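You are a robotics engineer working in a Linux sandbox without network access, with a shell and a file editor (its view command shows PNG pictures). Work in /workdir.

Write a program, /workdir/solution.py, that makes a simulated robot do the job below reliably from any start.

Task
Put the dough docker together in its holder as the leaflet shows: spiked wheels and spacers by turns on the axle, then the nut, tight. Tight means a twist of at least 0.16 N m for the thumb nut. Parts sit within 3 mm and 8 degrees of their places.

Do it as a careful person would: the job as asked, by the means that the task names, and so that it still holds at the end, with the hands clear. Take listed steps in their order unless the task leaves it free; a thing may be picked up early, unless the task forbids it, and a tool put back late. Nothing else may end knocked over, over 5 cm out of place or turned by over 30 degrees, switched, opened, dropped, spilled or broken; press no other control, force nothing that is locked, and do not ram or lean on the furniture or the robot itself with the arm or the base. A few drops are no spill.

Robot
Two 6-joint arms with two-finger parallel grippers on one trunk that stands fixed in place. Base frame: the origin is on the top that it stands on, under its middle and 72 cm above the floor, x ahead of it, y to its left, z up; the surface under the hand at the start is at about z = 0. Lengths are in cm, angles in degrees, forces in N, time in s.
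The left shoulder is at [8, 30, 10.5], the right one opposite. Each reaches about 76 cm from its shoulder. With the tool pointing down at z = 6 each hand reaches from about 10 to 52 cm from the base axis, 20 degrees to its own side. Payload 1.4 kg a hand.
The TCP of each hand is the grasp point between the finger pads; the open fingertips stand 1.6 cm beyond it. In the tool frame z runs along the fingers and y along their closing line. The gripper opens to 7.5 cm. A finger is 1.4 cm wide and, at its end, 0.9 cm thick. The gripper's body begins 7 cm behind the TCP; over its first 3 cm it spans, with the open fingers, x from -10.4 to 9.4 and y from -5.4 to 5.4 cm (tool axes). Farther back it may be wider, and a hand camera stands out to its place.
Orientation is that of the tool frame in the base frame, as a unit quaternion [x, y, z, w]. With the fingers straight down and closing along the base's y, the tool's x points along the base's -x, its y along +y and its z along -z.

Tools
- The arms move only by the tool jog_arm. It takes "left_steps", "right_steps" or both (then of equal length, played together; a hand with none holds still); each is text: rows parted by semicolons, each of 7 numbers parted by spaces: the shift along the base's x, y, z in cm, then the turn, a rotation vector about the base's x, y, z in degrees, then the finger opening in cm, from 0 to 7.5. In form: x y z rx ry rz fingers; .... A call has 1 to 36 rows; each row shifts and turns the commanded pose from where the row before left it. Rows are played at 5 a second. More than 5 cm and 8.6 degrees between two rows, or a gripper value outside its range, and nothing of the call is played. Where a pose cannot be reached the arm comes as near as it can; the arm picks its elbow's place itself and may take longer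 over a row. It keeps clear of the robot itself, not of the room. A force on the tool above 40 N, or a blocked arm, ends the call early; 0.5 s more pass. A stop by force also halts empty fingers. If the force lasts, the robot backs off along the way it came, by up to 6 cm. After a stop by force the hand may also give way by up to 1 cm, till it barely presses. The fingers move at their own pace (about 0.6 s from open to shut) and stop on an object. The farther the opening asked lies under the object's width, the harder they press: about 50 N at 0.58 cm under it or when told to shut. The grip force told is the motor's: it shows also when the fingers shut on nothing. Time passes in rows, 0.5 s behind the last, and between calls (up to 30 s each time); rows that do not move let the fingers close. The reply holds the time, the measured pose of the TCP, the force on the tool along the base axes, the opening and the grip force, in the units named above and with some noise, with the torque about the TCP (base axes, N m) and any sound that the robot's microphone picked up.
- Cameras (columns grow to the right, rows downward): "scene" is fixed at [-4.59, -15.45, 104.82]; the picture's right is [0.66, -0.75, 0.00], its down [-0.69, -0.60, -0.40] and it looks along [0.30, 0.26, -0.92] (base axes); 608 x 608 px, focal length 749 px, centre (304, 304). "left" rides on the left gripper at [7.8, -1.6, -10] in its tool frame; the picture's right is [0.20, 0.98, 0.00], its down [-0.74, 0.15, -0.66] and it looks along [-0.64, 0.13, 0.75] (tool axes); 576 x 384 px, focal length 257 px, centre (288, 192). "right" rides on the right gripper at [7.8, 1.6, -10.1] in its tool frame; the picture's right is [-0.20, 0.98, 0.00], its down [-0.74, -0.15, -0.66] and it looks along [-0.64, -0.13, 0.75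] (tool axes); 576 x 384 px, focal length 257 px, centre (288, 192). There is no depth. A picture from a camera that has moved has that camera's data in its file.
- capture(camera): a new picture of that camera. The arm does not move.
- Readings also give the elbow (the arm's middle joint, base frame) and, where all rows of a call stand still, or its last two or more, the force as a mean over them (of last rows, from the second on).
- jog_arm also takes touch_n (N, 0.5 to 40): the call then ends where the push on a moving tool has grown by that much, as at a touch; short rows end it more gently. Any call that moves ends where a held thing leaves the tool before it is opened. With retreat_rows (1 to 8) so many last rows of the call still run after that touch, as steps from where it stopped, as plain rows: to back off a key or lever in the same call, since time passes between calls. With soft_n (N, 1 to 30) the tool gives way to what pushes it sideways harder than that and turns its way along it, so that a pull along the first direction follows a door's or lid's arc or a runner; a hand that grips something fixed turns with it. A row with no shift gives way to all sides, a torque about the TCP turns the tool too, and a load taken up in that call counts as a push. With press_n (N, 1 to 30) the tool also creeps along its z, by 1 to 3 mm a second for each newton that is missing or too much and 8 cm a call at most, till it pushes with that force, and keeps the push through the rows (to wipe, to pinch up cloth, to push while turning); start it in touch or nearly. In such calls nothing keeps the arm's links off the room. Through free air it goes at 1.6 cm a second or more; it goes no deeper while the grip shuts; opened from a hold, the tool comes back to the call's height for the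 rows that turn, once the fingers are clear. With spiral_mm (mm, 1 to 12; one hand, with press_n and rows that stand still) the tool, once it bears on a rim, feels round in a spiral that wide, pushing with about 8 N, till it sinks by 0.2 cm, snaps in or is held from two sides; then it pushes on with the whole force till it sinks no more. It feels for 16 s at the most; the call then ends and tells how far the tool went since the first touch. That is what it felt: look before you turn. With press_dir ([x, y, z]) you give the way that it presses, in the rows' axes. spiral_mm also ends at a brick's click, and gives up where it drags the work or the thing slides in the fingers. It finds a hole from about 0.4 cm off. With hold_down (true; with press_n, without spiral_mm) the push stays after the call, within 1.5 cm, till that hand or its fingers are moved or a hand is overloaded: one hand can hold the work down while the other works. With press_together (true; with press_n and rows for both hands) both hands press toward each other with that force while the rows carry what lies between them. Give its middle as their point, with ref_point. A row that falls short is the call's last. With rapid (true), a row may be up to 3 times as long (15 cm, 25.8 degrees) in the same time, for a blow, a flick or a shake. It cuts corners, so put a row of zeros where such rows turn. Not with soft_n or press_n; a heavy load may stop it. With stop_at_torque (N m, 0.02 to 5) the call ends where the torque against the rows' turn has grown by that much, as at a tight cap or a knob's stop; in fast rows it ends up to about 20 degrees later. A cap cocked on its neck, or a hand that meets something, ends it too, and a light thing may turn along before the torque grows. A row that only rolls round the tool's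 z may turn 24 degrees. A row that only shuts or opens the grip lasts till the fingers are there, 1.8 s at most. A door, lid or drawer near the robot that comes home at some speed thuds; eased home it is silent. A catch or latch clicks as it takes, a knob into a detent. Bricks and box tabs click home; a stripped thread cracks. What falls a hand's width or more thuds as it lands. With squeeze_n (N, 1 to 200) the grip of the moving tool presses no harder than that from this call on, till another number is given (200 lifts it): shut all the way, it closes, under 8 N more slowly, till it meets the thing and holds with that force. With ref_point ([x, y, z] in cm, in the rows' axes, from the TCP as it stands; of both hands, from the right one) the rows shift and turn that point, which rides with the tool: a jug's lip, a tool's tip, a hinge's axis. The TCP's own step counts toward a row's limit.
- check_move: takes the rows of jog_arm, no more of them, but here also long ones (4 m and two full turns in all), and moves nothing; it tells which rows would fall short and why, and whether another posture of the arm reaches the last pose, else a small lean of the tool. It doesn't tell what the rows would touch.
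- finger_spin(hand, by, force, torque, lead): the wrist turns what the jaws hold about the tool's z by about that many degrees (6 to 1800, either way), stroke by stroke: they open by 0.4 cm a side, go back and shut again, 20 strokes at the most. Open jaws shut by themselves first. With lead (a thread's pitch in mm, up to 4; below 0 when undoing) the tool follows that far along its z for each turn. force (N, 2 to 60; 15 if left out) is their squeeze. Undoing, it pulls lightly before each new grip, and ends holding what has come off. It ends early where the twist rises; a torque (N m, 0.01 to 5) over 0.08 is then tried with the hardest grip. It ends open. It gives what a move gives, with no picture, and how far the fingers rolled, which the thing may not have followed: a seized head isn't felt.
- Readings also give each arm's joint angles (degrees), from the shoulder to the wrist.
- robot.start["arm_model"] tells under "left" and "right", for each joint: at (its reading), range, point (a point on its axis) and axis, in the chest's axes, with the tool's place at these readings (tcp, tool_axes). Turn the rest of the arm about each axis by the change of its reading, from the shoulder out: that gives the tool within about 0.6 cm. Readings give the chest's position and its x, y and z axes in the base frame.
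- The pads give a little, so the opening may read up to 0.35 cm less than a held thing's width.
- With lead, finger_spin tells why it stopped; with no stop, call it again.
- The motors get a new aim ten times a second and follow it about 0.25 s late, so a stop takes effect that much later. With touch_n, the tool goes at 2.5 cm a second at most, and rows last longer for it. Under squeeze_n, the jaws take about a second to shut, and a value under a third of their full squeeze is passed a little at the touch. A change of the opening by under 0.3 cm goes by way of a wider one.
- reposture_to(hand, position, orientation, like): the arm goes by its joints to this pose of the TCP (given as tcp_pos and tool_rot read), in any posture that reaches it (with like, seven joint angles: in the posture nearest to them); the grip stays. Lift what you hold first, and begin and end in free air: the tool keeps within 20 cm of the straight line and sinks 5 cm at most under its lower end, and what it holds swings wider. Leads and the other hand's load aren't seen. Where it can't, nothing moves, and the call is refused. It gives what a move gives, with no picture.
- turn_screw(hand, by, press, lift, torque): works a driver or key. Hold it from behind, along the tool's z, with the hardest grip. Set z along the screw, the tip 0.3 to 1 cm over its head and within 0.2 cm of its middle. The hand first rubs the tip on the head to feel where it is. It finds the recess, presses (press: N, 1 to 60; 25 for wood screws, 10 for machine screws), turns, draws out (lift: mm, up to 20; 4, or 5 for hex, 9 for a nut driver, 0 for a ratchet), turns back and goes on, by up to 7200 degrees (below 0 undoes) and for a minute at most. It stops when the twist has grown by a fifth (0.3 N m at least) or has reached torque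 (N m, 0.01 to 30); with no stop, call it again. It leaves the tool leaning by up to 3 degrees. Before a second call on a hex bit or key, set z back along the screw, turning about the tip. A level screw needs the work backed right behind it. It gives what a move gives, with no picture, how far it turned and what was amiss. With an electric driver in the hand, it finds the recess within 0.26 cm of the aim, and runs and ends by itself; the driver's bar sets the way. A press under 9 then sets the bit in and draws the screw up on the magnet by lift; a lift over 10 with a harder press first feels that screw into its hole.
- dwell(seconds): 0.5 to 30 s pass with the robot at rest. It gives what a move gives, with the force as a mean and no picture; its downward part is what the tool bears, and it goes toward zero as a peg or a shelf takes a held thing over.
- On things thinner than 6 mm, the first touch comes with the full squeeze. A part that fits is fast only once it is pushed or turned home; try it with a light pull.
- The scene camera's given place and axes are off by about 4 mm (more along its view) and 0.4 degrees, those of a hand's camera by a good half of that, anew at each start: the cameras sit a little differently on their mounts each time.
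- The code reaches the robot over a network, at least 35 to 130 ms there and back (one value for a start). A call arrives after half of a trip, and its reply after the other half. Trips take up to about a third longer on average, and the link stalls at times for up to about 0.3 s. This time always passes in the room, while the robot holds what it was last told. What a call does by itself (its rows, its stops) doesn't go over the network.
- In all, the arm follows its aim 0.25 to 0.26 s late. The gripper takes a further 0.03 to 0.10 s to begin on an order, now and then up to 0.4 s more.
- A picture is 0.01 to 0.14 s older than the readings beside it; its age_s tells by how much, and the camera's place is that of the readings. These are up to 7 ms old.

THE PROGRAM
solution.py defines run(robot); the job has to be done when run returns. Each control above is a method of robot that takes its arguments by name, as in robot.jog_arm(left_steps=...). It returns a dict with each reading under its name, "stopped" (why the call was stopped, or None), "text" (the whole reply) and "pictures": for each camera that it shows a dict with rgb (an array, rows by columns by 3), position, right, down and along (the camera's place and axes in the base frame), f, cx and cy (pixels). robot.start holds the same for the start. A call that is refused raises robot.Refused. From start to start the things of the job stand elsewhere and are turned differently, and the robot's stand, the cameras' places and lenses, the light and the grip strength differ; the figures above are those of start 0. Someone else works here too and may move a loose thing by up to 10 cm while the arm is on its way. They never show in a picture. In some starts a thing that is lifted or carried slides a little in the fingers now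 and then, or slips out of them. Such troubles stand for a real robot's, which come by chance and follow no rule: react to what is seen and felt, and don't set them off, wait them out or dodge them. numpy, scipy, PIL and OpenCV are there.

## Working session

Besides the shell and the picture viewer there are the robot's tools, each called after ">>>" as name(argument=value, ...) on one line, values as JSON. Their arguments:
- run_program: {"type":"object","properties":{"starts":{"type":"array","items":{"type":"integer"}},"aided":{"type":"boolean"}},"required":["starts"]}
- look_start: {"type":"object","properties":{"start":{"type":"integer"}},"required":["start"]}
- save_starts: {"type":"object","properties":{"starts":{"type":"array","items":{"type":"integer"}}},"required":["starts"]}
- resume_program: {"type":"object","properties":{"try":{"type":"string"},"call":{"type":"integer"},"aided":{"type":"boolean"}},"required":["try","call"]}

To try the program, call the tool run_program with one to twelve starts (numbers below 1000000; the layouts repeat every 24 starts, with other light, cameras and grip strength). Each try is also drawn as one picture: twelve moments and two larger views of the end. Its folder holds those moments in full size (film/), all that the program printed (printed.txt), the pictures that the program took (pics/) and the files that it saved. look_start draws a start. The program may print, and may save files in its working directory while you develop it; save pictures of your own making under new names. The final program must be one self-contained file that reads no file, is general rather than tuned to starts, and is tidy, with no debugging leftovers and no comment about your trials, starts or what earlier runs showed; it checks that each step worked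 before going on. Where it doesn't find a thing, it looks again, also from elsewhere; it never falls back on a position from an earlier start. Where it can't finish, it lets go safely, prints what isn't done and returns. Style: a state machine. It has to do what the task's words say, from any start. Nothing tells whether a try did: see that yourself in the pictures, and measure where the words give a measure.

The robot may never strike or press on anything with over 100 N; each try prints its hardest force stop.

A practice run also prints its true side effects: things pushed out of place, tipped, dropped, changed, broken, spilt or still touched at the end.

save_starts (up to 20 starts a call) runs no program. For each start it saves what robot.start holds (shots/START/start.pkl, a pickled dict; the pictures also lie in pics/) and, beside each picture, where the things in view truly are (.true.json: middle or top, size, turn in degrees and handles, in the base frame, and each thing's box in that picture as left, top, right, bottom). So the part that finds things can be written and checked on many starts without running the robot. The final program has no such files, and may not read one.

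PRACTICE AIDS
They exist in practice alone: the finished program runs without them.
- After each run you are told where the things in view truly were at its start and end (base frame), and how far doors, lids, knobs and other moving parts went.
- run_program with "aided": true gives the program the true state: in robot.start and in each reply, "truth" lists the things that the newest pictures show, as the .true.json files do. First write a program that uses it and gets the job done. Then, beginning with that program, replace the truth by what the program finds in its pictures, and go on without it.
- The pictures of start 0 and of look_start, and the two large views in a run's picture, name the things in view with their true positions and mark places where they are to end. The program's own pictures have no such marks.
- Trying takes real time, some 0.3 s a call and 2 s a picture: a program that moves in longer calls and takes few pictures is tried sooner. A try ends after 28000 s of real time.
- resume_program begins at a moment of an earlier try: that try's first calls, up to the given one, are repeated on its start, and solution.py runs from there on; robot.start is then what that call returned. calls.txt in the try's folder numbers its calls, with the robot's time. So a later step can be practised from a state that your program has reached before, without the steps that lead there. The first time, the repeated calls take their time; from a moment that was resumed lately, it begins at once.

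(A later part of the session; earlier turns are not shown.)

View /workdir/runs/036_start55/film.png

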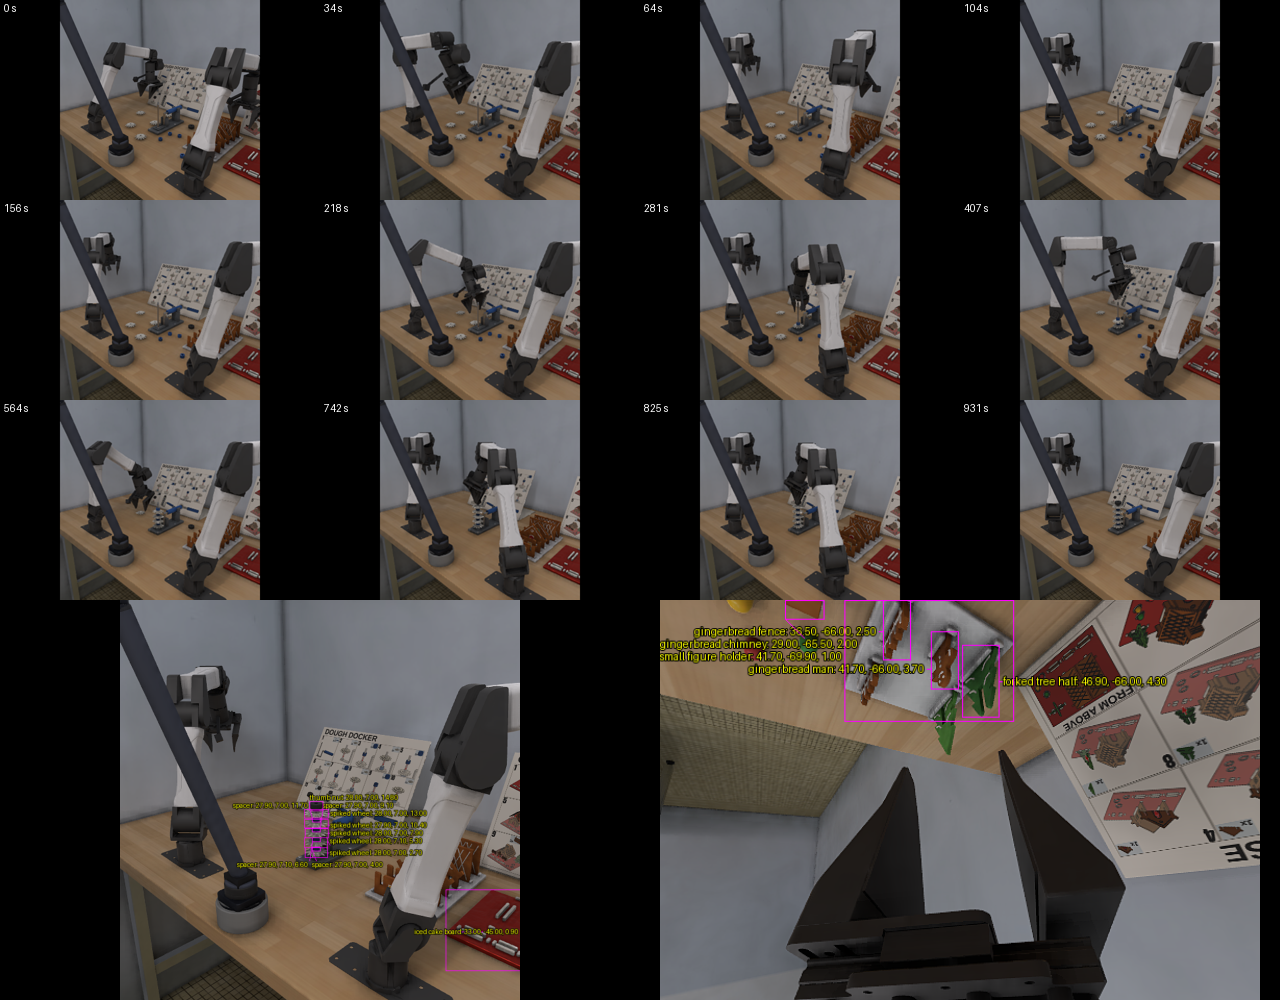

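```bash
cd /workdir; ls; wc -l src/*; cat src/a_head.py src/b_chain.py src/c_things.py
```

```text
__pycache__
build.py
carve.py
carve2.py
collect.py
dev.py
devhead.py
devtail.py
devtail_main.py
ed.py
errfit.py
ev.sh
exp.py
exp_body.py
exp_drop.py
exp_drop2.py
exp_lean.py
exp_near.py
exp_nut.py
exp_place.py
exp_resume.py
final.py
fric.pkl
fric.py
kin.py
last.sh
lib.py
o.sh
pics
rect.py
runs
sfm.py
shots
show.py
solution.py
src
src_c4
stack1.py
start0
t1.py
t10.py
t11.py
t12.py
t13.py
t14.py
t15.py
t2.py
t3.py
t4.py
t5.py
t6.py
t7.py
t8.py
t9.py
track.py
v
vt.py
   63 src/a_head.py
   73 src/b_chain.py
   63 src/c_things.py
  158 src/d_view.py
  155 src/e_world.py
  105 src/f_room.py
  192 src/g_arm.py
  539 src/h_job.py
 1348 total
"""Put the dough docker together: wheels and spacers by turns on the axle, then the nut, tight.

Lengths are in cm and angles in degrees.  Poses are 4 x 4 matrices in the base frame.
"""
from contextlib import suppress
from dataclasses import dataclass
from enum import Enum, auto

import cv2
import numpy as np
from scipy import ndimage
from scipy.spatial.transform import Rotation

HANDS = ("left", "right")
UP = np.array([0.0, 0.0, 1.0])


# ---------------------------------------------------------------- geometry

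def norm(v):
    return np.linalg.norm(v, axis=-1)


def unit(v):
    return v / norm(v)[..., None]


def rotation(vector):
    vector = np.asarray(vector, float)
    return Rotation.from_rotvec(vector.reshape(-1, 3), degrees=True).as_matrix().reshape(*vector.shape, 3)


def turn_between(a, b):
    """The rotation vector, about the base axes, that turns pose a into pose b."""
    change = b[..., :3, :3] @ np.swapaxes(a[..., :3, :3], -1, -2)
    return Rotation.from_matrix(change.reshape(-1, 3, 3)).as_rotvec(degrees=True).reshape(change.shape[:-1])


def pose(place=(0, 0, 0), axes=np.eye(3)):
    place = np.asarray(place, float)
    result = np.zeros((*np.broadcast_shapes(place.shape[:-1], axes.shape[:-2]), 4, 4))
    result[..., :3, :3], result[..., :3, 3], result[..., 3, 3] = axes, place, 1
    return result


def carry(frame, points):
    """Points given in a frame, in the coordinates that the frame is given in."""
    return np.asarray(points, float) @ np.swapaxes(frame[..., :3, :3], -1, -2) + (
        frame[..., None, :3, 3] if np.ndim(points) > 1 else frame[..., :3, 3])


def heading(azimuth):
    angle = np.radians(azimuth)
    return np.stack([np.cos(angle), np.sin(angle), np.zeros_like(angle)], -1)


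def bearing(vector):
    return np.degrees(np.arctan2(vector[..., 1], vector[..., 0]))


def hand_axes(azimuth, lean):
    """Tool axes with level closing line and the fingers leaning from straight down toward an azimuth."""
    return rotation(np.multiply.outer(azimuth, UP)) @ rotation(np.multiply.outer(180 - lean, [0, 1, 0]))


# ---------------------------------------------------------------- kinematics

LINK_MASS = np.array([1.5, 1.0, 0.45, 0.4, 0.7])
JOINT_MARGIN = 2.5


class Chain:
    """Kinematics of one arm.

    `error` holds six numbers each for the joints' zero offsets, their sag under weight, their backlash,
    and the turn and shift of the arm's foot.
    """

    def __init__(self, model, chest):
        self.joints = [i for i, (low, high) in enumerate(model["range"]) if high > low]
        self.at, self.range, points, axes = (np.array(model[key], float)[self.joints]
                                             for key in ("at", "range", "point", "axis"))
        self.points, self.axes = carry(chest, points), unit(axes @ chest[:3, :3].T)
        self.tool = chest @ pose(model["tcp"], Rotation.from_matrix(np.transpose(model["tool_axes"])).as_matrix())
        self.foot = self.points[0] * [1, 1, 0]
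        self.error = np.zeros((4, 6))

    def forward(self, q):
        """The tool's pose, and a point on and the direction of each joint's axis."""
        turns = rotation((q - self.at)[..., None] * self.axes)
        links = pose(self.points - (turns @ self.points[..., None])[..., 0], turns)
        for i in range(1, 6):
            links[..., i, :, :] = links[..., i - 1, :, :] @ links[..., i, :, :]
        points = (links[..., :3, :3] @ self.points[..., None])[..., 0] + links[..., :3, 3]
        return links[..., 5, :, :] @ self.tool, points, (links[..., :3, :3] @ self.axes[..., None])[..., 0]

    def load(self, q):
        """The torque of the arm's weight about each joint, in N m."""
        tool, points, axes = self.forward(q)
        ends = np.concatenate([points[..., 2:, :], (points[..., 5:, :] + tool[..., None, :3, 3]) / 2], -2)
        moments = LINK_MASS[:, None] * (points[..., 1:, :] + ends) / 2
        beyond = np.triu(np.ones((6, 5)), -1)
        levers = beyond @ moments - (beyond @ LINK_MASS)[:, None] * points
        return np.sum(axes * np.cross(levers, -0.098 * UP), -1)

    def less_backlash(self, reading, way):
        """The joints' angles; `way` tells, from -1 to 1, which way each moved last."""
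        return reading - self.error[2] * way

    def true(self, q):
        """As forward, for the arm as it truly stands."""
        offset, sag, _, foot = self.error
        tool, points, axes = self.forward(q + offset + sag * self.load(q))
        seat = pose(self.foot + foot[3:], rotation(foot[:3])) @ pose(-self.foot)
        return seat @ tool, carry(seat, points), axes @ seat[:3, :3].T

    def solve(self, target, seed=None):
        """Angles that truly give the target pose(s), and the misses left in place and in direction."""
        if seed is None:
            swing = (bearing(target[..., :3, 3] - self.foot) - bearing(self.tool[:3, 3] - self.foot)) * self.axes[0, 2]
            seed = np.stack(np.broadcast_arrays(self.at[0] + swing, 5.0, 110.0, 50.0, 90.0, 0.0), -1)
        q = np.array(np.broadcast_to(seed, (*target.shape[:-2], 6)))
        low, high = self.range[:, 0] + JOINT_MARGIN, self.range[:, 1] - JOINT_MARGIN
        for _ in range(40):
            tool, points, axes = self.true(q)
            shift, twist = target[..., :3, 3] - tool[..., :3, 3], turn_between(tool, target)
            miss = np.concatenate([shift, 0.05 * twist], -1)[..., None]
            slope = np.concatenate([np.radians(np.cross(axes, tool[..., None, :3, 3] - points)), 0.05 * axes], -1)
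            for _ in range(2):
                step = np.linalg.solve(slope @ np.swapaxes(slope, -1, -2) + 1e-5 * np.eye(6), slope @ miss)[..., 0]
                slope = slope * ~(((q <= low) & (step < 0)) | ((q >= high) & (step > 0)))[..., None]
            largest = np.abs(step).max(-1, keepdims=True)
            q = np.clip(q + step * 25 / np.maximum(largest, 25), low, high)
            if largest.max() < 0.005:
                break
        return q, norm(shift), norm(twist)


# ---------------------------------------------------------------- the things of the job

def ring(radius, z=0.0, count=32):
    return radius * heading(np.arange(count) * 360 / count) + z * UP


def drum(radius, low, high, top_radius=None, count=32):
    return np.vstack([ring(radius, low, count), ring(top_radius or radius, high, count)])


def block(x0, x1, y0, y1, z0, z1):
    return np.array([(x, y, z) for x in (x0, x1) for y in (y0, y1) for z in (z0, z1)], float)


@dataclass(frozen=True, eq=False)
class Kind:
    name: str
    radius: float
    height: float
    solids: list            # convex pieces about the middle
    core: float = 0.0       # radius of what is solid seen from above
    widths: tuple = ()      # finger openings that a good grip reads
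    opening: float = 0.0
    sure_fit: float = 0.0   # how well its silhouette must fit where it is not expected
    period: float = 0.0     # the turn after which it looks the same; 0 if round

    @property
    def rim(self):
        """How high the bore's dark mouth lies over the underside."""
        return self.height - 0.08


SPIKE = drum(0.42, 1.75, 2.9, 0.13, 12) @ rotation([0, 90, 0]).T
WHEEL = Kind("wheel", 2.9, 1.4, [drum(1.8, -0.5, 0.5), drum(1.0, -0.7, 0.7)]
             + [SPIKE @ rotation(30 * k * UP).T for k in range(12)], 1.9, (5.2, 6.0), 7.2, 0.7, 30)
SPACER = Kind("spacer", 0.95, 1.2, [drum(0.95, -0.6, 0.6)], 0.9, (1.5, 2.0), 3.4, 0.8)
NUT = Kind("nut", 1.6, 1.7, [drum(1.6, -0.45, 0.85)], 1.5, (2.85, 3.3), 4.6, 0.83)
THREAD = Kind("thread", 0.4, 1.4, [np.vstack([drum(0.4, -1.4, -0.1), ring(0.3)])])
BORE = Kind("bore", 0.43, 0.0, [ring(0.43)])
ORDER = [WHEEL, SPACER] * 4 + [WHEEL, NUT]

# The holder with the frame in it, in axes at the foot of the axle with x along the handle.
PLATE = block(-4, 16.5, -3.5, 3.5, 0, 1)
HANDLE = block(6.6, 17.8, -1.2, 1.2, 6.7, 9.1)
HOLDER = [PLATE, HANDLE, block(-2, 5, -2, 2, 0, 2), block(3.6, 6.6, -2.2, 2.2, 0, 8.4),
          block(12.7, 14.7, -2.3, 2.3, 0, 9.1)]
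SEATS = 2.0 + np.cumsum([0] + [kind.height for kind in ORDER])      # where each part's underside belongs
AXLE_TOP = 15.4

# The hand's camera, its bracket and the wrist's motor, in the tool frame.
HAND_REAR = [block(7, 9.6, -2.9, 2.9, -12, -9), block(0, 7, -1, 1, -12.5, -11), block(-14, -8, -3, 3, -18, -13)]


def hand_solids(opening):
    """Convex pieces of a gripper, in its tool frame."""
    blade = [(0.6, 1.7, 0.45), (-0.7, 1.7, 0.45), (0.7, 0.8, 0.9),
             (1.3, -6.2, 2.6), (-5.5, -6.2, 2.6), (-5.5, -3.3, 1.6)]
    heel = [(-5.5, -3.3, 1.6), (-9.3, -5.0, 1.6), (-9.4, -7.0, 2.0), (-5.5, -7.0, 2.6)]
    fingers = [np.array([(x, side * (opening / 2 + y), z) for x, z, thick in piece for y in (0, thick)])
               for piece in (blade, heel) for side in (-1, 1)]
    return fingers + [block(-9.4, 0.8, -4.8, 4.8, -8.7, -6.2), block(-7.2, -1.6, -2.8, 2.8, -16, -8.7)]
```

```bash
cd /workdir; cat src/d_view.py src/e_world.py
```

```text
# ---------------------------------------------------------------- pictures

FAIR_FIT = 0.6          # how well a silhouette must fit to be taken for a thing that is expected there
GRID_STEP = 0.25
GRID = GRID_STEP * np.mgrid[-64:272, -304:304, 0:1][..., 0].transpose(1, 2, 0)      # the cells of maps of the table


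def sample(image, spots, outside=0.0):
    spots = np.asarray(spots, np.float32)
    return cv2.remap(np.asarray(image, np.float32), spots.reshape(-1, spots.shape[-2], 2), None, cv2.INTER_LINEAR,
                     borderValue=outside).reshape(*spots.shape[:-1], *image.shape[2:])


def mean_within(image, inner, outer):
    """The mean of a map of the table over a ring round each cell."""
    steps = np.arange(-int(outer / GRID_STEP), int(outer / GRID_STEP) + 1) * GRID_STEP
    radius = np.hypot(*np.meshgrid(steps, steps))
    kernel = ((radius >= inner) & (radius <= outer)).astype(np.float32)
    return cv2.filter2D(image, -1, kernel / kernel.sum())


class View:
    """One picture, with its colours taken relative to the table's wood."""

    def __init__(self, camera, picture, q=None, way=None):
        self.camera, self.q, self.way, self.tool, self.f = camera, q, way, None, picture["f"]
        self.middle = np.array([picture["cx"], picture["cy"]]) - 0.5
        axes = np.transpose([picture[key] for key in ("right", "down", "along")])
        self.told = self.pose = pose(picture["position"], Rotation.from_matrix(axes).as_matrix())
        self.sights, self.settled = [], False
        light = np.log(cv2.GaussianBlur(picture["rgb"].astype(np.float32), (0, 0), 0.7) + 4)
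        warmth, bright = light[..., 0] - light[..., 2], light.mean(-1)
        green = light[..., 1] - bright
        wood = (warmth > 0.24) & (warmth < 0.8) & (np.abs(green - 0.03) < 0.06) & (bright > 3.8)
        for _ in range(3):
            tone = [np.median(image[wood]) if wood.any() else 0 for image in (warmth, green, bright)]
            wood = (np.abs(warmth - tone[0]) < 0.15) & (np.abs(green - tone[1]) < 0.05) & (bright > tone[2] - 0.9)
        self.warmth, self.bright, self.wood = warmth - tone[0], bright - tone[2], wood
        self.hidden = np.zeros(wood.shape, np.uint8)

    def drop_images(self):
        """Keep only the camera's data and what was sighted."""
        self.warmth = self.bright = self.wood = self.hidden = None

    def pixels(self, points):
        local = (points - self.pose[:3, 3]) @ self.pose[:3, :3]
        return self.middle + self.f * local[..., :2] / np.maximum(local[..., 2:], 0.5)

    def ray(self, pixel):
        return self.pose[:3, :3] @ np.append((pixel - self.middle) / self.f, 1)

    def at_height(self, pixel, z):
        ray = self.ray(pixel)
        return self.pose[:3, 3] + ray * (z - self.pose[2, 3]) / ray[2]

    def nearest(self, pixel, point):
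        """The point of a pixel's ray that is nearest to another."""
        ray = unit(self.ray(pixel))
        return self.pose[:3, 3] + ray * ((point - self.pose[:3, 3]) @ ray)

    def plumb(self, pixel, point):
        """The point straight over or under another that comes nearest to a pixel."""
        rise = self.slope(point)[:, 2]
        return point + UP * ((pixel - self.pixels(point)) @ rise) / (rise @ rise)

    def slope(self, point):
        """How a point's pixel changes as the point moves."""
        x, y, z = (point - self.pose[:3, 3]) @ self.pose[:3, :3]
        return self.f / z * np.array([[1, 0, -x / z], [0, 1, -y / z]]) @ self.pose[:3, :3].T

    def cover(self, solids, rim=0):
        """The pixels that some convex solids cover."""
        mask = np.zeros_like(self.hidden)
        for solid in solids:
            ahead = solid[(solid - self.pose[:3, 3]) @ self.pose[:3, 2] > 1]
            if len(ahead) > 2:
                cv2.fillConvexPoly(mask, cv2.convexHull(self.pixels(ahead).round().astype(np.int32)), 1)
        return cv2.dilate(mask, np.ones((2 * rim + 1,) * 2, np.uint8))

    def from_above(self, image, z=0.0, outside=0.0):
        return sample(image, self.pixels(GRID + z * UP), outside)

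    def coloured_like(self, kind):
        grey = (self.warmth < -0.22) & (self.warmth > -0.7)
        return {WHEEL: grey & (self.bright > -0.15), SPACER: self.warmth < -0.8, THREAD: grey,
                NUT: (self.bright < -0.7) & (self.warmth > -0.75) & (self.warmth < 0.1)}[kind]

    def outline(self, solids):
        """Points on the silhouette of some convex solids, and the outward normals there."""
        spots = [self.pixels(solid) for solid in solids]
        corner = np.vstack(spots).min(0) - 1
        mask = np.zeros(np.minimum((np.vstack(spots).max(0) + 1 - corner) * 4, 2000).astype(int)[::-1], np.uint8)
        for spot in spots:
            cv2.fillConvexPoly(mask, cv2.convexHull(((spot - corner) * 4).round().astype(np.int32)), 1)
        line = max(cv2.findContours(mask, cv2.RETR_EXTERNAL, cv2.CHAIN_APPROX_NONE)[0], key=len)[:, 0] / 4 + corner
        along = ndimage.gaussian_filter1d(line, 3, axis=0, order=1, mode="wrap")
        every = max(2, len(line) // 250)
        return line[::every], unit(along[::every, ::-1] * [-1, 1] + 1e-9)

    def match(self, kind, frame, reach):
        """Shift a thing's silhouette onto the edges in the picture: the shift in pixels, and the fit from 0 to 1."""
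        points, normals = self.outline([carry(frame, solid) for solid in kind.solids])
        image, contrast = {WHEEL: (self.warmth, 0.4), THREAD: (self.warmth, 0.4), SPACER: (self.warmth, 1.0),
                           NUT: (self.bright, 0.8), BORE: (self.bright, 0.6)}[kind]
        edges = np.dstack([cv2.Sobel(image, -1, *way) for way in ((1, 0), (0, 1))]) * (0.5 / contrast)
        seen = sample(self.hidden, points, 1) < 0.5
        if seen.mean() < 0.35:
            return np.zeros(2), 0.0
        points, normals, shift = points[seen], normals[seen], np.zeros(2)
        for step, count in ((1.0, int(reach)), (0.3, 3), (0.06, 4)):
            steps = np.arange(-count, count + 1) * step
            shifts = shift + np.stack(np.meshgrid(steps, steps), -1).reshape(-1, 2)
            fits = np.tanh(np.sum(sample(edges, points + shifts[:, None]) * normals, -1)).mean(1)
            shift = shifts[fits.argmax()]
        found = sample(edges, points + shift)
        return shift, np.mean(np.sum(found * normals, -1) / (norm(found) + 0.1))

    def measure(self, kind, place, reach=3, yaw=None):
        """Look for an upright thing near a place."""
        def trial(turn, within):
            return (*self.match(kind, pose(place, rotation(turn * UP)), within), turn)

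        if kind.period and yaw is None:
            yaw = max((trial(turn, reach) for turn in np.arange(0, kind.period, 5)), key=lambda t: t[1])[2]
        turns = yaw + np.array([-2.0, 0, 2]) if kind.period else [0.0]
        shift, fit, yaw = max((trial(turn, reach) for turn in turns), key=lambda t: t[1])
        return Sight(kind, self.pixels(place) + shift, fit, yaw)

    def share(self, mask, z, inner, outer):
        """For each cell of the table, how much of what can be seen of a ring round it lies in a mask."""
        clear = self.hidden == 0
        within, seen = (mean_within(self.from_above(image, z), inner, outer) for image in (mask & clear, clear))
        return within / np.maximum(seen, 0.6)

    def parts(self):
        """The parts that lie on the table in this picture."""
        found = []
        for kind in (WHEEL, SPACER, NUT):
            like, around = self.coloured_like(kind), (kind.radius + 0.6, kind.radius + 1.5)
            score = self.share(like, kind.height / 2, 0, kind.core) - self.share(like, kind.height / 2, *around)
            peaks = (score > 0.55) & (score == ndimage.maximum_filter(score, int(2 * kind.radius / GRID_STEP)))
            for place in GRID[peaks & (self.share(self.wood, 0, *around) > 0.4)] + kind.height / 2 * UP:
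                scale = self.f / norm(place - self.pose[:3, 3])
                if scale * kind.radius > 4 and all(norm(self.pixels(place) - s.pixel) > scale for s in found):
                    sight = self.measure(kind, place, 2 + 0.5 * scale)
                    found.append(self.measure(kind, self.at_height(sight.pixel, place[2]), 1, sight.yaw))
        return [sight for sight in found if sight.fit > FAIR_FIT]


@dataclass(eq=False)
class Sight:
    kind: Kind
    pixel: np.ndarray
    fit: float
    yaw: float = 0.0
    mark: object = None


# ---------------------------------------------------------------- what is where, and how the readings err

# How far off each unknown may be: zero offsets, sag, backlash, the foot, and the camera's mount.
ARM_DOUBT = [1, 1, 1, 2.5, 2.5, 2.5] + [0.001, 0.1, 0.1, 0.3, 0.3, 0.3] + [0.12, 0.05, 0.05, 0.05, 0.1, 0.05] \
    + [0.4, 1.2, 0.2, 0.8, 0.3, 0.35] + [0.25] * 3 + [0.2] * 3
SCENE_DOUBT = [0.5] * 3 + [0.5, 0.5, 0.8]
SHAKE = np.array([0.06, 0.05, 0.05, 0.05, 0.06, 0.05])      # what the joints have of their own in one picture
SLOTS = {"left": slice(0, 30), "right": slice(30, 60), "scene": slice(60, 66)}


@dataclass(eq=False)
class Mark:
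    """A thing that stands still while it is seen from several places."""
    kind: Kind
    place: np.ndarray
    yaw: float = 0.0
    there: bool = True
    sightings: int = 0


class World:
    """Fits the places of the things and the errors of arms and cameras to all pictures together."""

    def __init__(self, chains):
        self.chains, self.views, self.marks = chains, [], []
        self.doubt = np.array(ARM_DOUBT * 2 + SCENE_DOUBT)
        self.errors = np.zeros_like(self.doubt)
        self.spread = np.diag(self.doubt ** 2)

    def loose(self, kind=None):
        return [m for m in self.marks if m.there and m.kind is not THREAD and kind in (None, m.kind)]

    def add(self, mark):
        self.marks.append(mark)
        self.spread = np.pad(self.spread, (0, 3))
        self.spread[-3:, -3:] = np.diag([1.0, 1.0, 0.0004])
        return mark

    def place_camera(self, view):
        """Set the view's true pose.  Returns how each error turns (radians) and shifts the camera."""
        errors = self.errors[SLOTS[view.camera]]
        view.pose = view.told @ pose(errors[-3:], rotation(errors[-6:-3]))
        turns, shifts = [], []

        def hinge(axes, through):
            turns.append(np.radians(axes))
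            shifts.append(np.cross(through, np.radians(axes)))

        def free(frame):
            hinge(frame[:3, :3].T, frame[:3, 3])
            turns.append(np.zeros((3, 3)))
            shifts.append(frame[:3, :3].T)

        if view.camera in self.chains:
            chain = self.chains[view.camera]
            chain.error = errors[:24].reshape(4, 6)
            view.tool, points, axes = chain.true(chain.less_backlash(view.q, view.way))
            view.pose = view.tool @ np.linalg.inv(chain.forward(view.q)[0]) @ view.pose
            for share in (np.ones(6), chain.load(view.q), -view.way):
                hinge(axes * share[:, None], points)
            free(pose(chain.foot))
        free(view.pose)
        return np.vstack(turns), np.vstack(shifts)

    def predict(self, view, marks):
        """The marks' pixels in a view, their slopes by all unknowns, and the covariance of their noise."""
        turns, shifts = self.place_camera(view)
        slopes, noise = np.zeros((len(marks), 2, len(self.spread))), []
        for slope, mark in zip(slopes, marks):
            by_place, column = view.slope(mark.place), len(self.errors) + 3 * self.marks.index(mark)
            slope[:, SLOTS[view.camera]] = -by_place @ (np.cross(turns, mark.place) + shifts).T
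            slope[:, column:column + 3] = by_place
            noise += [0.2 ** 2 + (norm(by_place[0]) * (0.03 if mark.kind is THREAD else 0.012)) ** 2] * 2
        slopes = slopes.reshape(-1, len(self.spread))
        shake = slopes[:, SLOTS[view.camera]][:, :6] * SHAKE * (view.camera in self.chains)
        return np.array([view.pixels(m.place) for m in marks]).ravel(), slopes, np.diag(noise) + shake @ shake.T

    def adjust(self, rounds=2):
        for _ in range(rounds):
            heights = [(0, 0, (AXLE_TOP if m.kind is THREAD else m.kind.height / 2) - m.place[2]) for m in self.marks]
            doubts = [(1, 1, 0.1 if m.kind is THREAD else 0.02) for m in self.marks]
            weights = np.append(self.doubt, doubts) ** -2.0
            normal, pull = np.diag(weights), weights * np.append(-self.errors, heights)
            for view in self.views:
                pixels, slopes, noise = self.predict(view, [s.mark for s in view.sights])
                miss = np.concatenate([s.pixel for s in view.sights]) - pixels
                if view.settled:
                    noise += np.diag(np.repeat(np.maximum(norm(miss.reshape(-1, 2)) - 1, 0) ** 2, 2))
                view.settled = True
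                weighted = np.linalg.solve(noise, slopes).T
                normal, pull = normal + weighted @ slopes, pull + weighted @ miss
            self.spread = np.linalg.inv(normal)
            change, shifts = np.split(self.spread @ pull, [len(self.errors)])
            self.errors = self.errors + change
            for mark, shift in zip(self.marks, shifts.reshape(-1, 3)):
                mark.place = mark.place + shift
        for view in self.views:
            self.place_camera(view)

    def pair(self, view, sights):
        """The largest set of (sight, mark) pairs that one camera pose explains."""
        marks = [m for m in self.loose() if (m.place - view.pose[:3, 3]) @ view.pose[:3, 2] > 3]
        if not marks:
            return []
        pixels, slopes, noise = self.predict(view, marks)
        options = [(s, m, slice(2 * i, 2 * i + 2)) for s in sights for i, m in enumerate(marks) if s.kind is m.kind]

        def grow(option, expected, spread):
            pairs, total = [], 0.0
            while True:
                misfit = {}
                for k, (sight, mark, rows) in enumerate(options):
                    if all(sight is not s and mark is not m for s, m in pairs) and (pairs or k == option):
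                        miss = sight.pixel - expected[rows]
                        misfit[k] = miss @ np.linalg.solve(spread[rows, rows], miss)
                if not misfit or min(misfit.values()) > 16:
                    return len(pairs) - total / 40, pairs
                sight, mark, rows = options[min(misfit, key=misfit.get)]
                gain = spread[:, rows] @ np.linalg.inv(spread[rows, rows])
                expected, spread = expected + gain @ (sight.pixel - expected[rows]), spread - gain @ spread[rows]
                pairs, total = pairs + [(sight, mark)], total + min(misfit.values())

        spread = slopes @ self.spread @ slopes.T + 4 * noise
        return max((grow(k, pixels, spread) for k in range(len(options))), key=lambda t: t[0], default=(0, []))[1]

    def include(self, view, sights):
        view.sights, view.settled = view.sights + sights, False
        if view.sights and view not in self.views:
            self.views = self.views[-119:] + [view]
        self.adjust()

    def absorb(self, view):
        """Bring the marks up to date with a picture of the table."""
        sights = view.parts()
        pairs = self.pair(view, sights)
        for sight, mark in pairs:
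            sight.mark = mark
        self.include(view, [sight for sight, _ in pairs])
        for sight, mark in pairs:
            sight.pixel = view.measure(mark.kind, view.at_height(sight.pixel, mark.place[2]), 1, sight.yaw).pixel
            mark.yaw, mark.sightings = sight.yaw, mark.sightings + 1
        fresh = []
        if view.camera == "scene" or sum(v.camera == view.camera for v in self.views) > 2:
            steep = [sight for sight in sights if unit(view.ray(sight.pixel))[2] < -0.5]
            fresh = [sight for sight in steep if not sight.mark and sight.fit > sight.kind.sure_fit]
            missed = [mark for mark in self.loose() if all(mark is not m for _, m in pairs)]
            for sight in fresh:
                sight.mark = self.add(Mark(sight.kind, view.at_height(sight.pixel, sight.kind.height / 2), sight.yaw))
            for mark in missed:
                spots = view.pixels(mark.place + ring(0.6 * mark.kind.core))
                replaced = any(norm(s.mark.place - mark.place) < s.kind.radius + mark.kind.core for s in fresh)
                mark.there = not replaced and sample(view.wood & (view.hidden == 0), spots).mean() < 0.8
        self.include(view, fresh)
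```

```bash
cd /workdir; cat src/f_room.py src/g_arm.py
```

```text
# ---------------------------------------------------------------- room for the hands

def box_distance(points, box):
    """Level distance from a box's footprint, below zero inside it."""
    out = np.maximum(box.min(0)[:2] - points[..., :2], points[..., :2] - box.max(0)[:2])
    return norm(np.maximum(out, 0)) + np.minimum(out.max(-1), 0)


def on_map(cells, points, outside):
    return sample(cells, (points[..., 1::-1] - GRID[0, 0, 1::-1]) / GRID_STEP, outside)


def hand_points(opening):
    """Points all over a gripper and its camera, in the tool frame."""
    solids = hand_solids(opening) + HAND_REAR
    shares = np.linspace(0, 0.5, 4)[:, None, None, None]
    points = np.vstack([(solid + shares * (solid[:, None] - solid)).reshape(-1, 3) for solid in solids])
    return points[np.unique(np.round(points / [0.7, 0.4, 0.7]), axis=0, return_index=True)[1]]


class Room:
    """The holder's place, and what else the hands must keep clear of."""

    def __init__(self, world):
        self.world, self.stack_top = world, 0.0
        feet = [chain.foot for chain in world.chains.values()]
        self.plates = [foot + block(-3.6, 3.6, -10, 10, 0, 0.8) for foot in feet]
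        self.posts = [(foot, 5.0, 14.0) for foot in feet] + [(np.zeros(3), 5.3, 4.0), (np.zeros(3), 3.5, 14.0)]
        self.views, self.holder, self.unknown_distance = [], None, None

    def solids(self):
        """Convex pieces of the robot's stand and of the holder with the stack."""
        pieces = self.plates + [place + drum(radius, 0, top) for place, radius, top in self.posts]
        if self.holder is not None:
            pieces += [carry(self.holder, solid) for solid in HOLDER + [drum(WHEEL.radius, 0, self.stack_top)]]
        return pieces

    def add(self, view):
        bare = cv2.erode(np.uint8(view.wood & (view.hidden == 0)), None)
        self.views.append((view, bare, view.coloured_like(SPACER)))
        del self.views[30:-50]

    def bare_table(self):
        votes = sum(view.from_above(bare) > 0.5 for view, bare, _ in self.views)
        return ndimage.binary_opening(votes > 0, iterations=2)

    def find_holder(self):
        """Find a plate among bare wood with a blue handle over it."""
        height = HANDLE[:, 2].mean()
        votes = sum(view.from_above(blue, height) for view, _, blue in self.views)
        seen = sum(view.from_above(np.ones(blue.shape), height) for view, _, blue in self.views)
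        maps = ((votes / np.maximum(seen, 1), HANDLE), (np.float32(~self.bare_table()), PLATE))
        around = GRID_STEP * np.mgrid[-80:81, -80:81, 0:1][..., 0].transpose(1, 2, 0)

        def trial(yaw):
            score = 0
            for cells, box in maps:
                distance = box_distance(around @ rotation(yaw * UP), box)
                inside, band = distance < 0, (distance > 0) & (distance < 1.5)
                score = score + cv2.filter2D(cells, -1, np.float32(inside / inside.sum() - band / band.sum()))
            return score.max(), yaw, GRID.reshape(-1, 3)[score.argmax()]

        rough = max(map(trial, np.arange(0, 360, 10.0)), key=lambda t: t[0])[1]
        score, yaw, place = max(map(trial, rough + np.arange(-6, 6.1)), key=lambda t: t[0])
        note("holder", score, yaw, place)  #dev
        self.holder = pose(place, rotation(yaw * UP)) if score > 0.8 else None
        return self.holder is not None

    def find_obstacles(self):
        """Whatever is neither bare table nor a known thing is an obstacle of unknown height."""
        known = self.known_gaps(GRID, self.world.marks) < 1.2
        unknown = ndimage.binary_opening(~(self.bare_table() | known), iterations=2)
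        self.unknown_distance = GRID_STEP * (ndimage.distance_transform_edt(~unknown)
                                             - ndimage.distance_transform_edt(unknown))

    def known_gaps(self, points, marks):
        """How far points are from the robot's stand, the holder, the stack and some loose parts."""
        local, axle = carry(np.linalg.inv(self.holder), points), self.holder[:3, 3]
        posts = self.posts + [(axle, 0.6, AXLE_TOP), (axle, WHEEL.radius, self.stack_top)] \
            + [(m.place, m.kind.radius, m.kind.height) for m in marks if m.kind is not THREAD]
        sides = [(box_distance(points, box), box[:, 2].max()) for box in self.plates] \
            + [(box_distance(local, box), box[:, 2].max()) for box in HOLDER] \
            + [(norm((points - place)[..., :2]) - radius, top) for place, radius, top in posts]
        return np.min([np.maximum(side, points[..., 2] - top) for side, top in sides], 0)

    def level_gaps(self, points, floor):
        """How far points are from all that is known, and their spots on the table from all that is not."""
        return np.minimum(self.known_gaps(points, self.world.loose()), on_map(self.unknown_distance, floor, 0.0))

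    def clearance(self, tools, opening, target=None):
        """The cm that a hand has to spare at these poses, and a merit for keeping clear even of tall obstacles."""
        local = hand_points(opening)
        points, margin = carry(tools, local), 0.06 * norm(local - [0, 0, 1.7])
        known = self.known_gaps(points, [mark for mark in self.world.loose() if mark is not target])
        side = on_map(self.unknown_distance, points, 10.0)
        low, high, tall = (np.min(np.maximum(side, points[..., 2] - top) - margin, -1) for top in (6, 11, 40))
        spare = np.minimum(np.min(known - margin, -1), low).clip(max=1.5)
        return spare, spare + 2 * spare.clip(max=0.3) + 0.4 * high.clip(max=1) + 0.1 * tall.clip(max=1)

    def in_sight(self, eyes, point):
        """Whether the holder and the stack leave the view from some places to a point free."""
        rays = point + np.linspace(0.1, 0.9, 15)[:, None] * (eyes[:, None] - point)
        return self.known_gaps(rays, []).min(-1) > 0.5


# ---------------------------------------------------------------- moving an arm

TRAVEL_HEIGHT = 21.5
FRICTION_LAG = np.array([0.4, 0.6, 0.6, 0.55, 0.55, 0.5])       # first guess of how far each joint trails its aim
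MOST_LAG = 1.8
LEAD_IN = np.array([1.5, 0, 0, 0, 2.0, 2.0])    # the joints that a descent leaves still come from this far off


class Setback(Exception):
    """A step did not work."""


def shifted(frame, shift):
    return pose(frame[..., :3, 3] + shift, frame[..., :3, :3])


def eased(rows):
    """The shares of a move done after each row, for a move that would take so many rows at its top speed."""
    count = int(rows) + 3
    speed = np.minimum(np.minimum(np.arange(count) + 1, np.arange(count)[::-1] + 0.5), 2)
    return (np.cumsum(speed) / speed.sum())[:, None]


def at_travel_height(frame):
    return shifted(frame, (TRAVEL_HEIGHT - frame[2, 3]) * UP)


class Arm:
    """Moves one arm along paths of joint angles, each aim leading by the lag that it has learnt."""

    def __init__(self, robot, hand):
        start = robot.start
        self.robot, self.hand, self.side = robot, hand, 1 if hand == "left" else -1
        self.chain = Chain(start["arm_model"][hand], pose(start["chest position"], np.transpose(start["chest axes"])))
        self.lag, self.way = np.array([-FRICTION_LAG, FRICTION_LAG]), np.zeros(6)
        self.read(start)
        self.aim, self.opening = self.reading, min(self.width, 7.5)
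        self.parked = self.lost = self.adrift = False
        self.eye = carry(np.linalg.inv(self.pose), start["pictures"][hand]["position"])

    def read(self, reply):
        """Take the joint readings, refined by the finer reading of the TCP."""
        self.width, self.torque = reply[f"{self.hand}_grip_width"], reply[f"{self.hand}_torque"][2]
        self.force = reply[f"{self.hand}_wrist_force"]  #dev
        q = np.array(reply[f"{self.hand}_joint angles"])[self.chain.joints]
        tool, points, axes = self.chain.forward(q)
        slope = np.radians(np.cross(axes, tool[:3, 3] - points))
        miss = reply[f"{self.hand}_tcp_pos"] - tool[:3, 3]
        self.reading = q + slope @ np.linalg.solve(slope.T @ slope + 1e-3 * np.eye(3), miss)

    @property
    def angles(self):
        return self.chain.less_backlash(self.reading, self.way)

    @property
    def pose(self):
        return self.chain.true(self.angles)[0]

    def solids(self):
        """Convex pieces that cover the arm."""
        tool, points, _ = self.chain.true(self.angles)
        links = [np.vstack([end + drum(5, -5, 5, count=8) for end in ends]) for ends in zip(points, points[1:])]
        return links + [carry(tool, solid) for solid in hand_solids(self.width) + HAND_REAR]

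    def solve(self, target):
        return self.chain.solve(target)[0]

    def reaches(self, targets):
        q, shift, twist = self.chain.solve(targets)
        return (shift < 0.03) & (twist < 0.3) & np.all(q - LEAD_IN > self.chain.range[:, 0] + 1, -1)

    def path(self, goals, pace=1.0):
        """Eased steps through some joint angles, with the TCP's radius, bearing and height changing evenly."""
        steps = [self.angles]
        for goal in goals:
            ends = np.array([steps[-1], goal])
            tools = self.chain.true(ends)[0]
            span = tools[:, :3, 3] - self.chain.foot
            polar = np.stack([norm(span[:, :2]), bearing(span), span[:, 2]], -1)
            rows = max(norm(span[1] - span[0]) / 3.2, norm(turn_between(*tools)) / 6, np.ptp(ends, axis=0).max() / 7)
            share = eased(rows / pace)
            seeds = ends[0] + share * (ends[1] - ends[0])
            radius, swing, height = (polar[0] + share * (polar[1] - polar[0])).T
            places = self.chain.foot + radius[:, None] * heading(swing) + height[:, None] * UP
            steps.extend(self.chain.solve(pose(places, self.chain.true(seeds)[0][:, :3, :3]), seeds)[0])
        return np.array(steps[1:])

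    def rows(self, aims):
        tools = self.chain.forward(np.vstack([self.aim, aims]))[0]
        rows = np.c_[np.diff(tools[:, :3, 3], axis=0), turn_between(tools[:-1], tools[1:]), [self.opening] * len(aims)]
        return {f"{self.hand}_steps": "; ".join(" ".join(f"{value:.4f}" for value in row) for row in rows)}

    def aims(self, path):
        """The aims that make the joints follow a path, which way each has moved last, and how far."""
        aims, last = [self.aim], self.angles
        lead, way, swept = self.aim - last, self.way, np.zeros(6)
        for q in path:
            step, last = q - last, q
            lead = lead + (np.where(step > 0, self.lag[1], self.lag[0]) - lead) * np.minimum(abs(step) / 0.25, 1)
            way, swept = np.clip(way + step / 0.15, -1, 1), np.clip(swept + step, -1, 1)
            tools = self.chain.forward(np.array([aims[-1], q + lead]))[0]
            rows = int(max(norm(tools[1, :3, 3] - tools[0, :3, 3]) / 4.6, norm(turn_between(*tools)) / 8)) + 1
            aims.extend(np.linspace(aims[-1], q + lead, rows + 1)[1:])
        return np.array(aims[1:]), way, swept

    def allowed(self, goals, slack=0.0):
        """Whether the robot can go through these joint angles, and so many cm round the last of them."""
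        aims = self.aims(self.path(goals))[0]
        around = shifted(self.chain.true(aims[-1])[0], ring(slack, -slack, 6))
        aims = np.vstack([aims[::-(len(aims) // 30 + 1)][::-1], self.chain.solve(around, aims[-1])[0]])
        try:
            reply = self.robot.check_move(**self.rows(aims))
        except self.robot.Refused:
            return False
        self.verdict = reply["text"]  #dev
        return "fall short" not in reply["text"]

    def anchor(self):
        """Make the robot's commanded pose the aim again; after a row that fell short it is not known."""
        tool = self.chain.forward(self.aim)[0]
        with suppress(self.robot.Refused):
            self.robot.reposture_to(hand=self.hand, position=tool[:3, 3].tolist(),
                                    orientation=Rotation.from_matrix(tool[:3, :3]).as_quat().tolist(),
                                    like=np.insert(self.aim, 2, 0).tolist())
            self.adrift = False
        note("   anchor", not self.adrift)  #dev

    def play(self, aims, **options):
        """Send the aims.  Returns why the call was stopped, if it was."""
        if self.adrift:
            self.anchor()
        self.parked = False
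        for first in range(0, len(aims), 36):
            batch = aims[first:first + 36]
            reply = self.robot.jog_arm(**self.rows(batch), **options)
            self.read(reply)
            self.aim, self.lost = batch[-1], "left the tool" in (reply["stopped"] or "")
            if reply["stopped"] or "out of reach" in reply["text"]:
                self.aim, self.adrift = self.reading, not reply["stopped"]
                note("STOP", self.hand, [l for l in reply["text"].split("\n") if not l.startswith(("time", "left_", "right_", "chest", "left joints", "right joints"))])  #dev
                return reply["stopped"] or "a pose was out of reach"
            if "leant on" in reply["text"]:
                return "it touched something"
        return None

    def follow(self, path, learn=True, **options):
        """Go along a path.  A lag beyond all friction means that the robot's commanded pose is not the aim as known."""
        aims, self.way, swept = self.aims(path)
        stop = self.play(aims, **options)
        if learn and not stop:
            trail = np.clip(self.aim - self.angles, -MOST_LAG, MOST_LAG)
            self.aim = self.angles + trail
            for lag, moved in zip(self.lag, (swept < -0.4, swept > 0.4)):
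                lag += 0.6 * moved * (trail - lag)
        return stop

    def move(self, *goals, pace=1.0, **options):
        stop = self.follow(self.path(goals, pace), **options)
        if stop:
            raise Setback(f"the {self.hand} arm was stopped: {stop}")

    def shift(self, shift, **options):
        self.move(self.chain.solve(shifted(self.pose, shift), self.angles)[0], **options)

    def grip(self, opening, **options):
        self.opening = opening
        self.play(np.tile(self.aim, (2, 1)), **options)

    def route(self, target):
        """Goals that lead up to the travel height and over to a pose's place."""
        rise, over = self.chain.solve(at_travel_height(self.pose), self.angles)[0], self.solve(at_travel_height(target))
        return [rise, over] if self.pose[2, 3] < TRAVEL_HEIGHT - 1 else [over]

    def descent(self, target):
        """Goals that come down on a pose with each joint always from the same side."""
        return [self.solve(shifted(target, 1.8 * UP)) - LEAD_IN, self.solve(target)]

    def settle(self, target, tolerance, point=(0, 0, 0)):
        """Come down on a pose anew until a point of the tool misses its place by little."""
        for _ in range(4):
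            miss = carry(target, point) - carry(self.pose, point)
            note("   settle", miss, turn_between(self.pose, target), self.aim - self.angles)  #dev
            if norm(miss[:2]) < tolerance and abs(miss[2]) < 0.6:
                break
            self.move(*self.descent(target))

    def park(self):
        if not self.parked:
            self.move(*self.route(pose((36, 58 * self.side, 0), hand_axes(45 * self.side, 30))))
            self.parked = True
```

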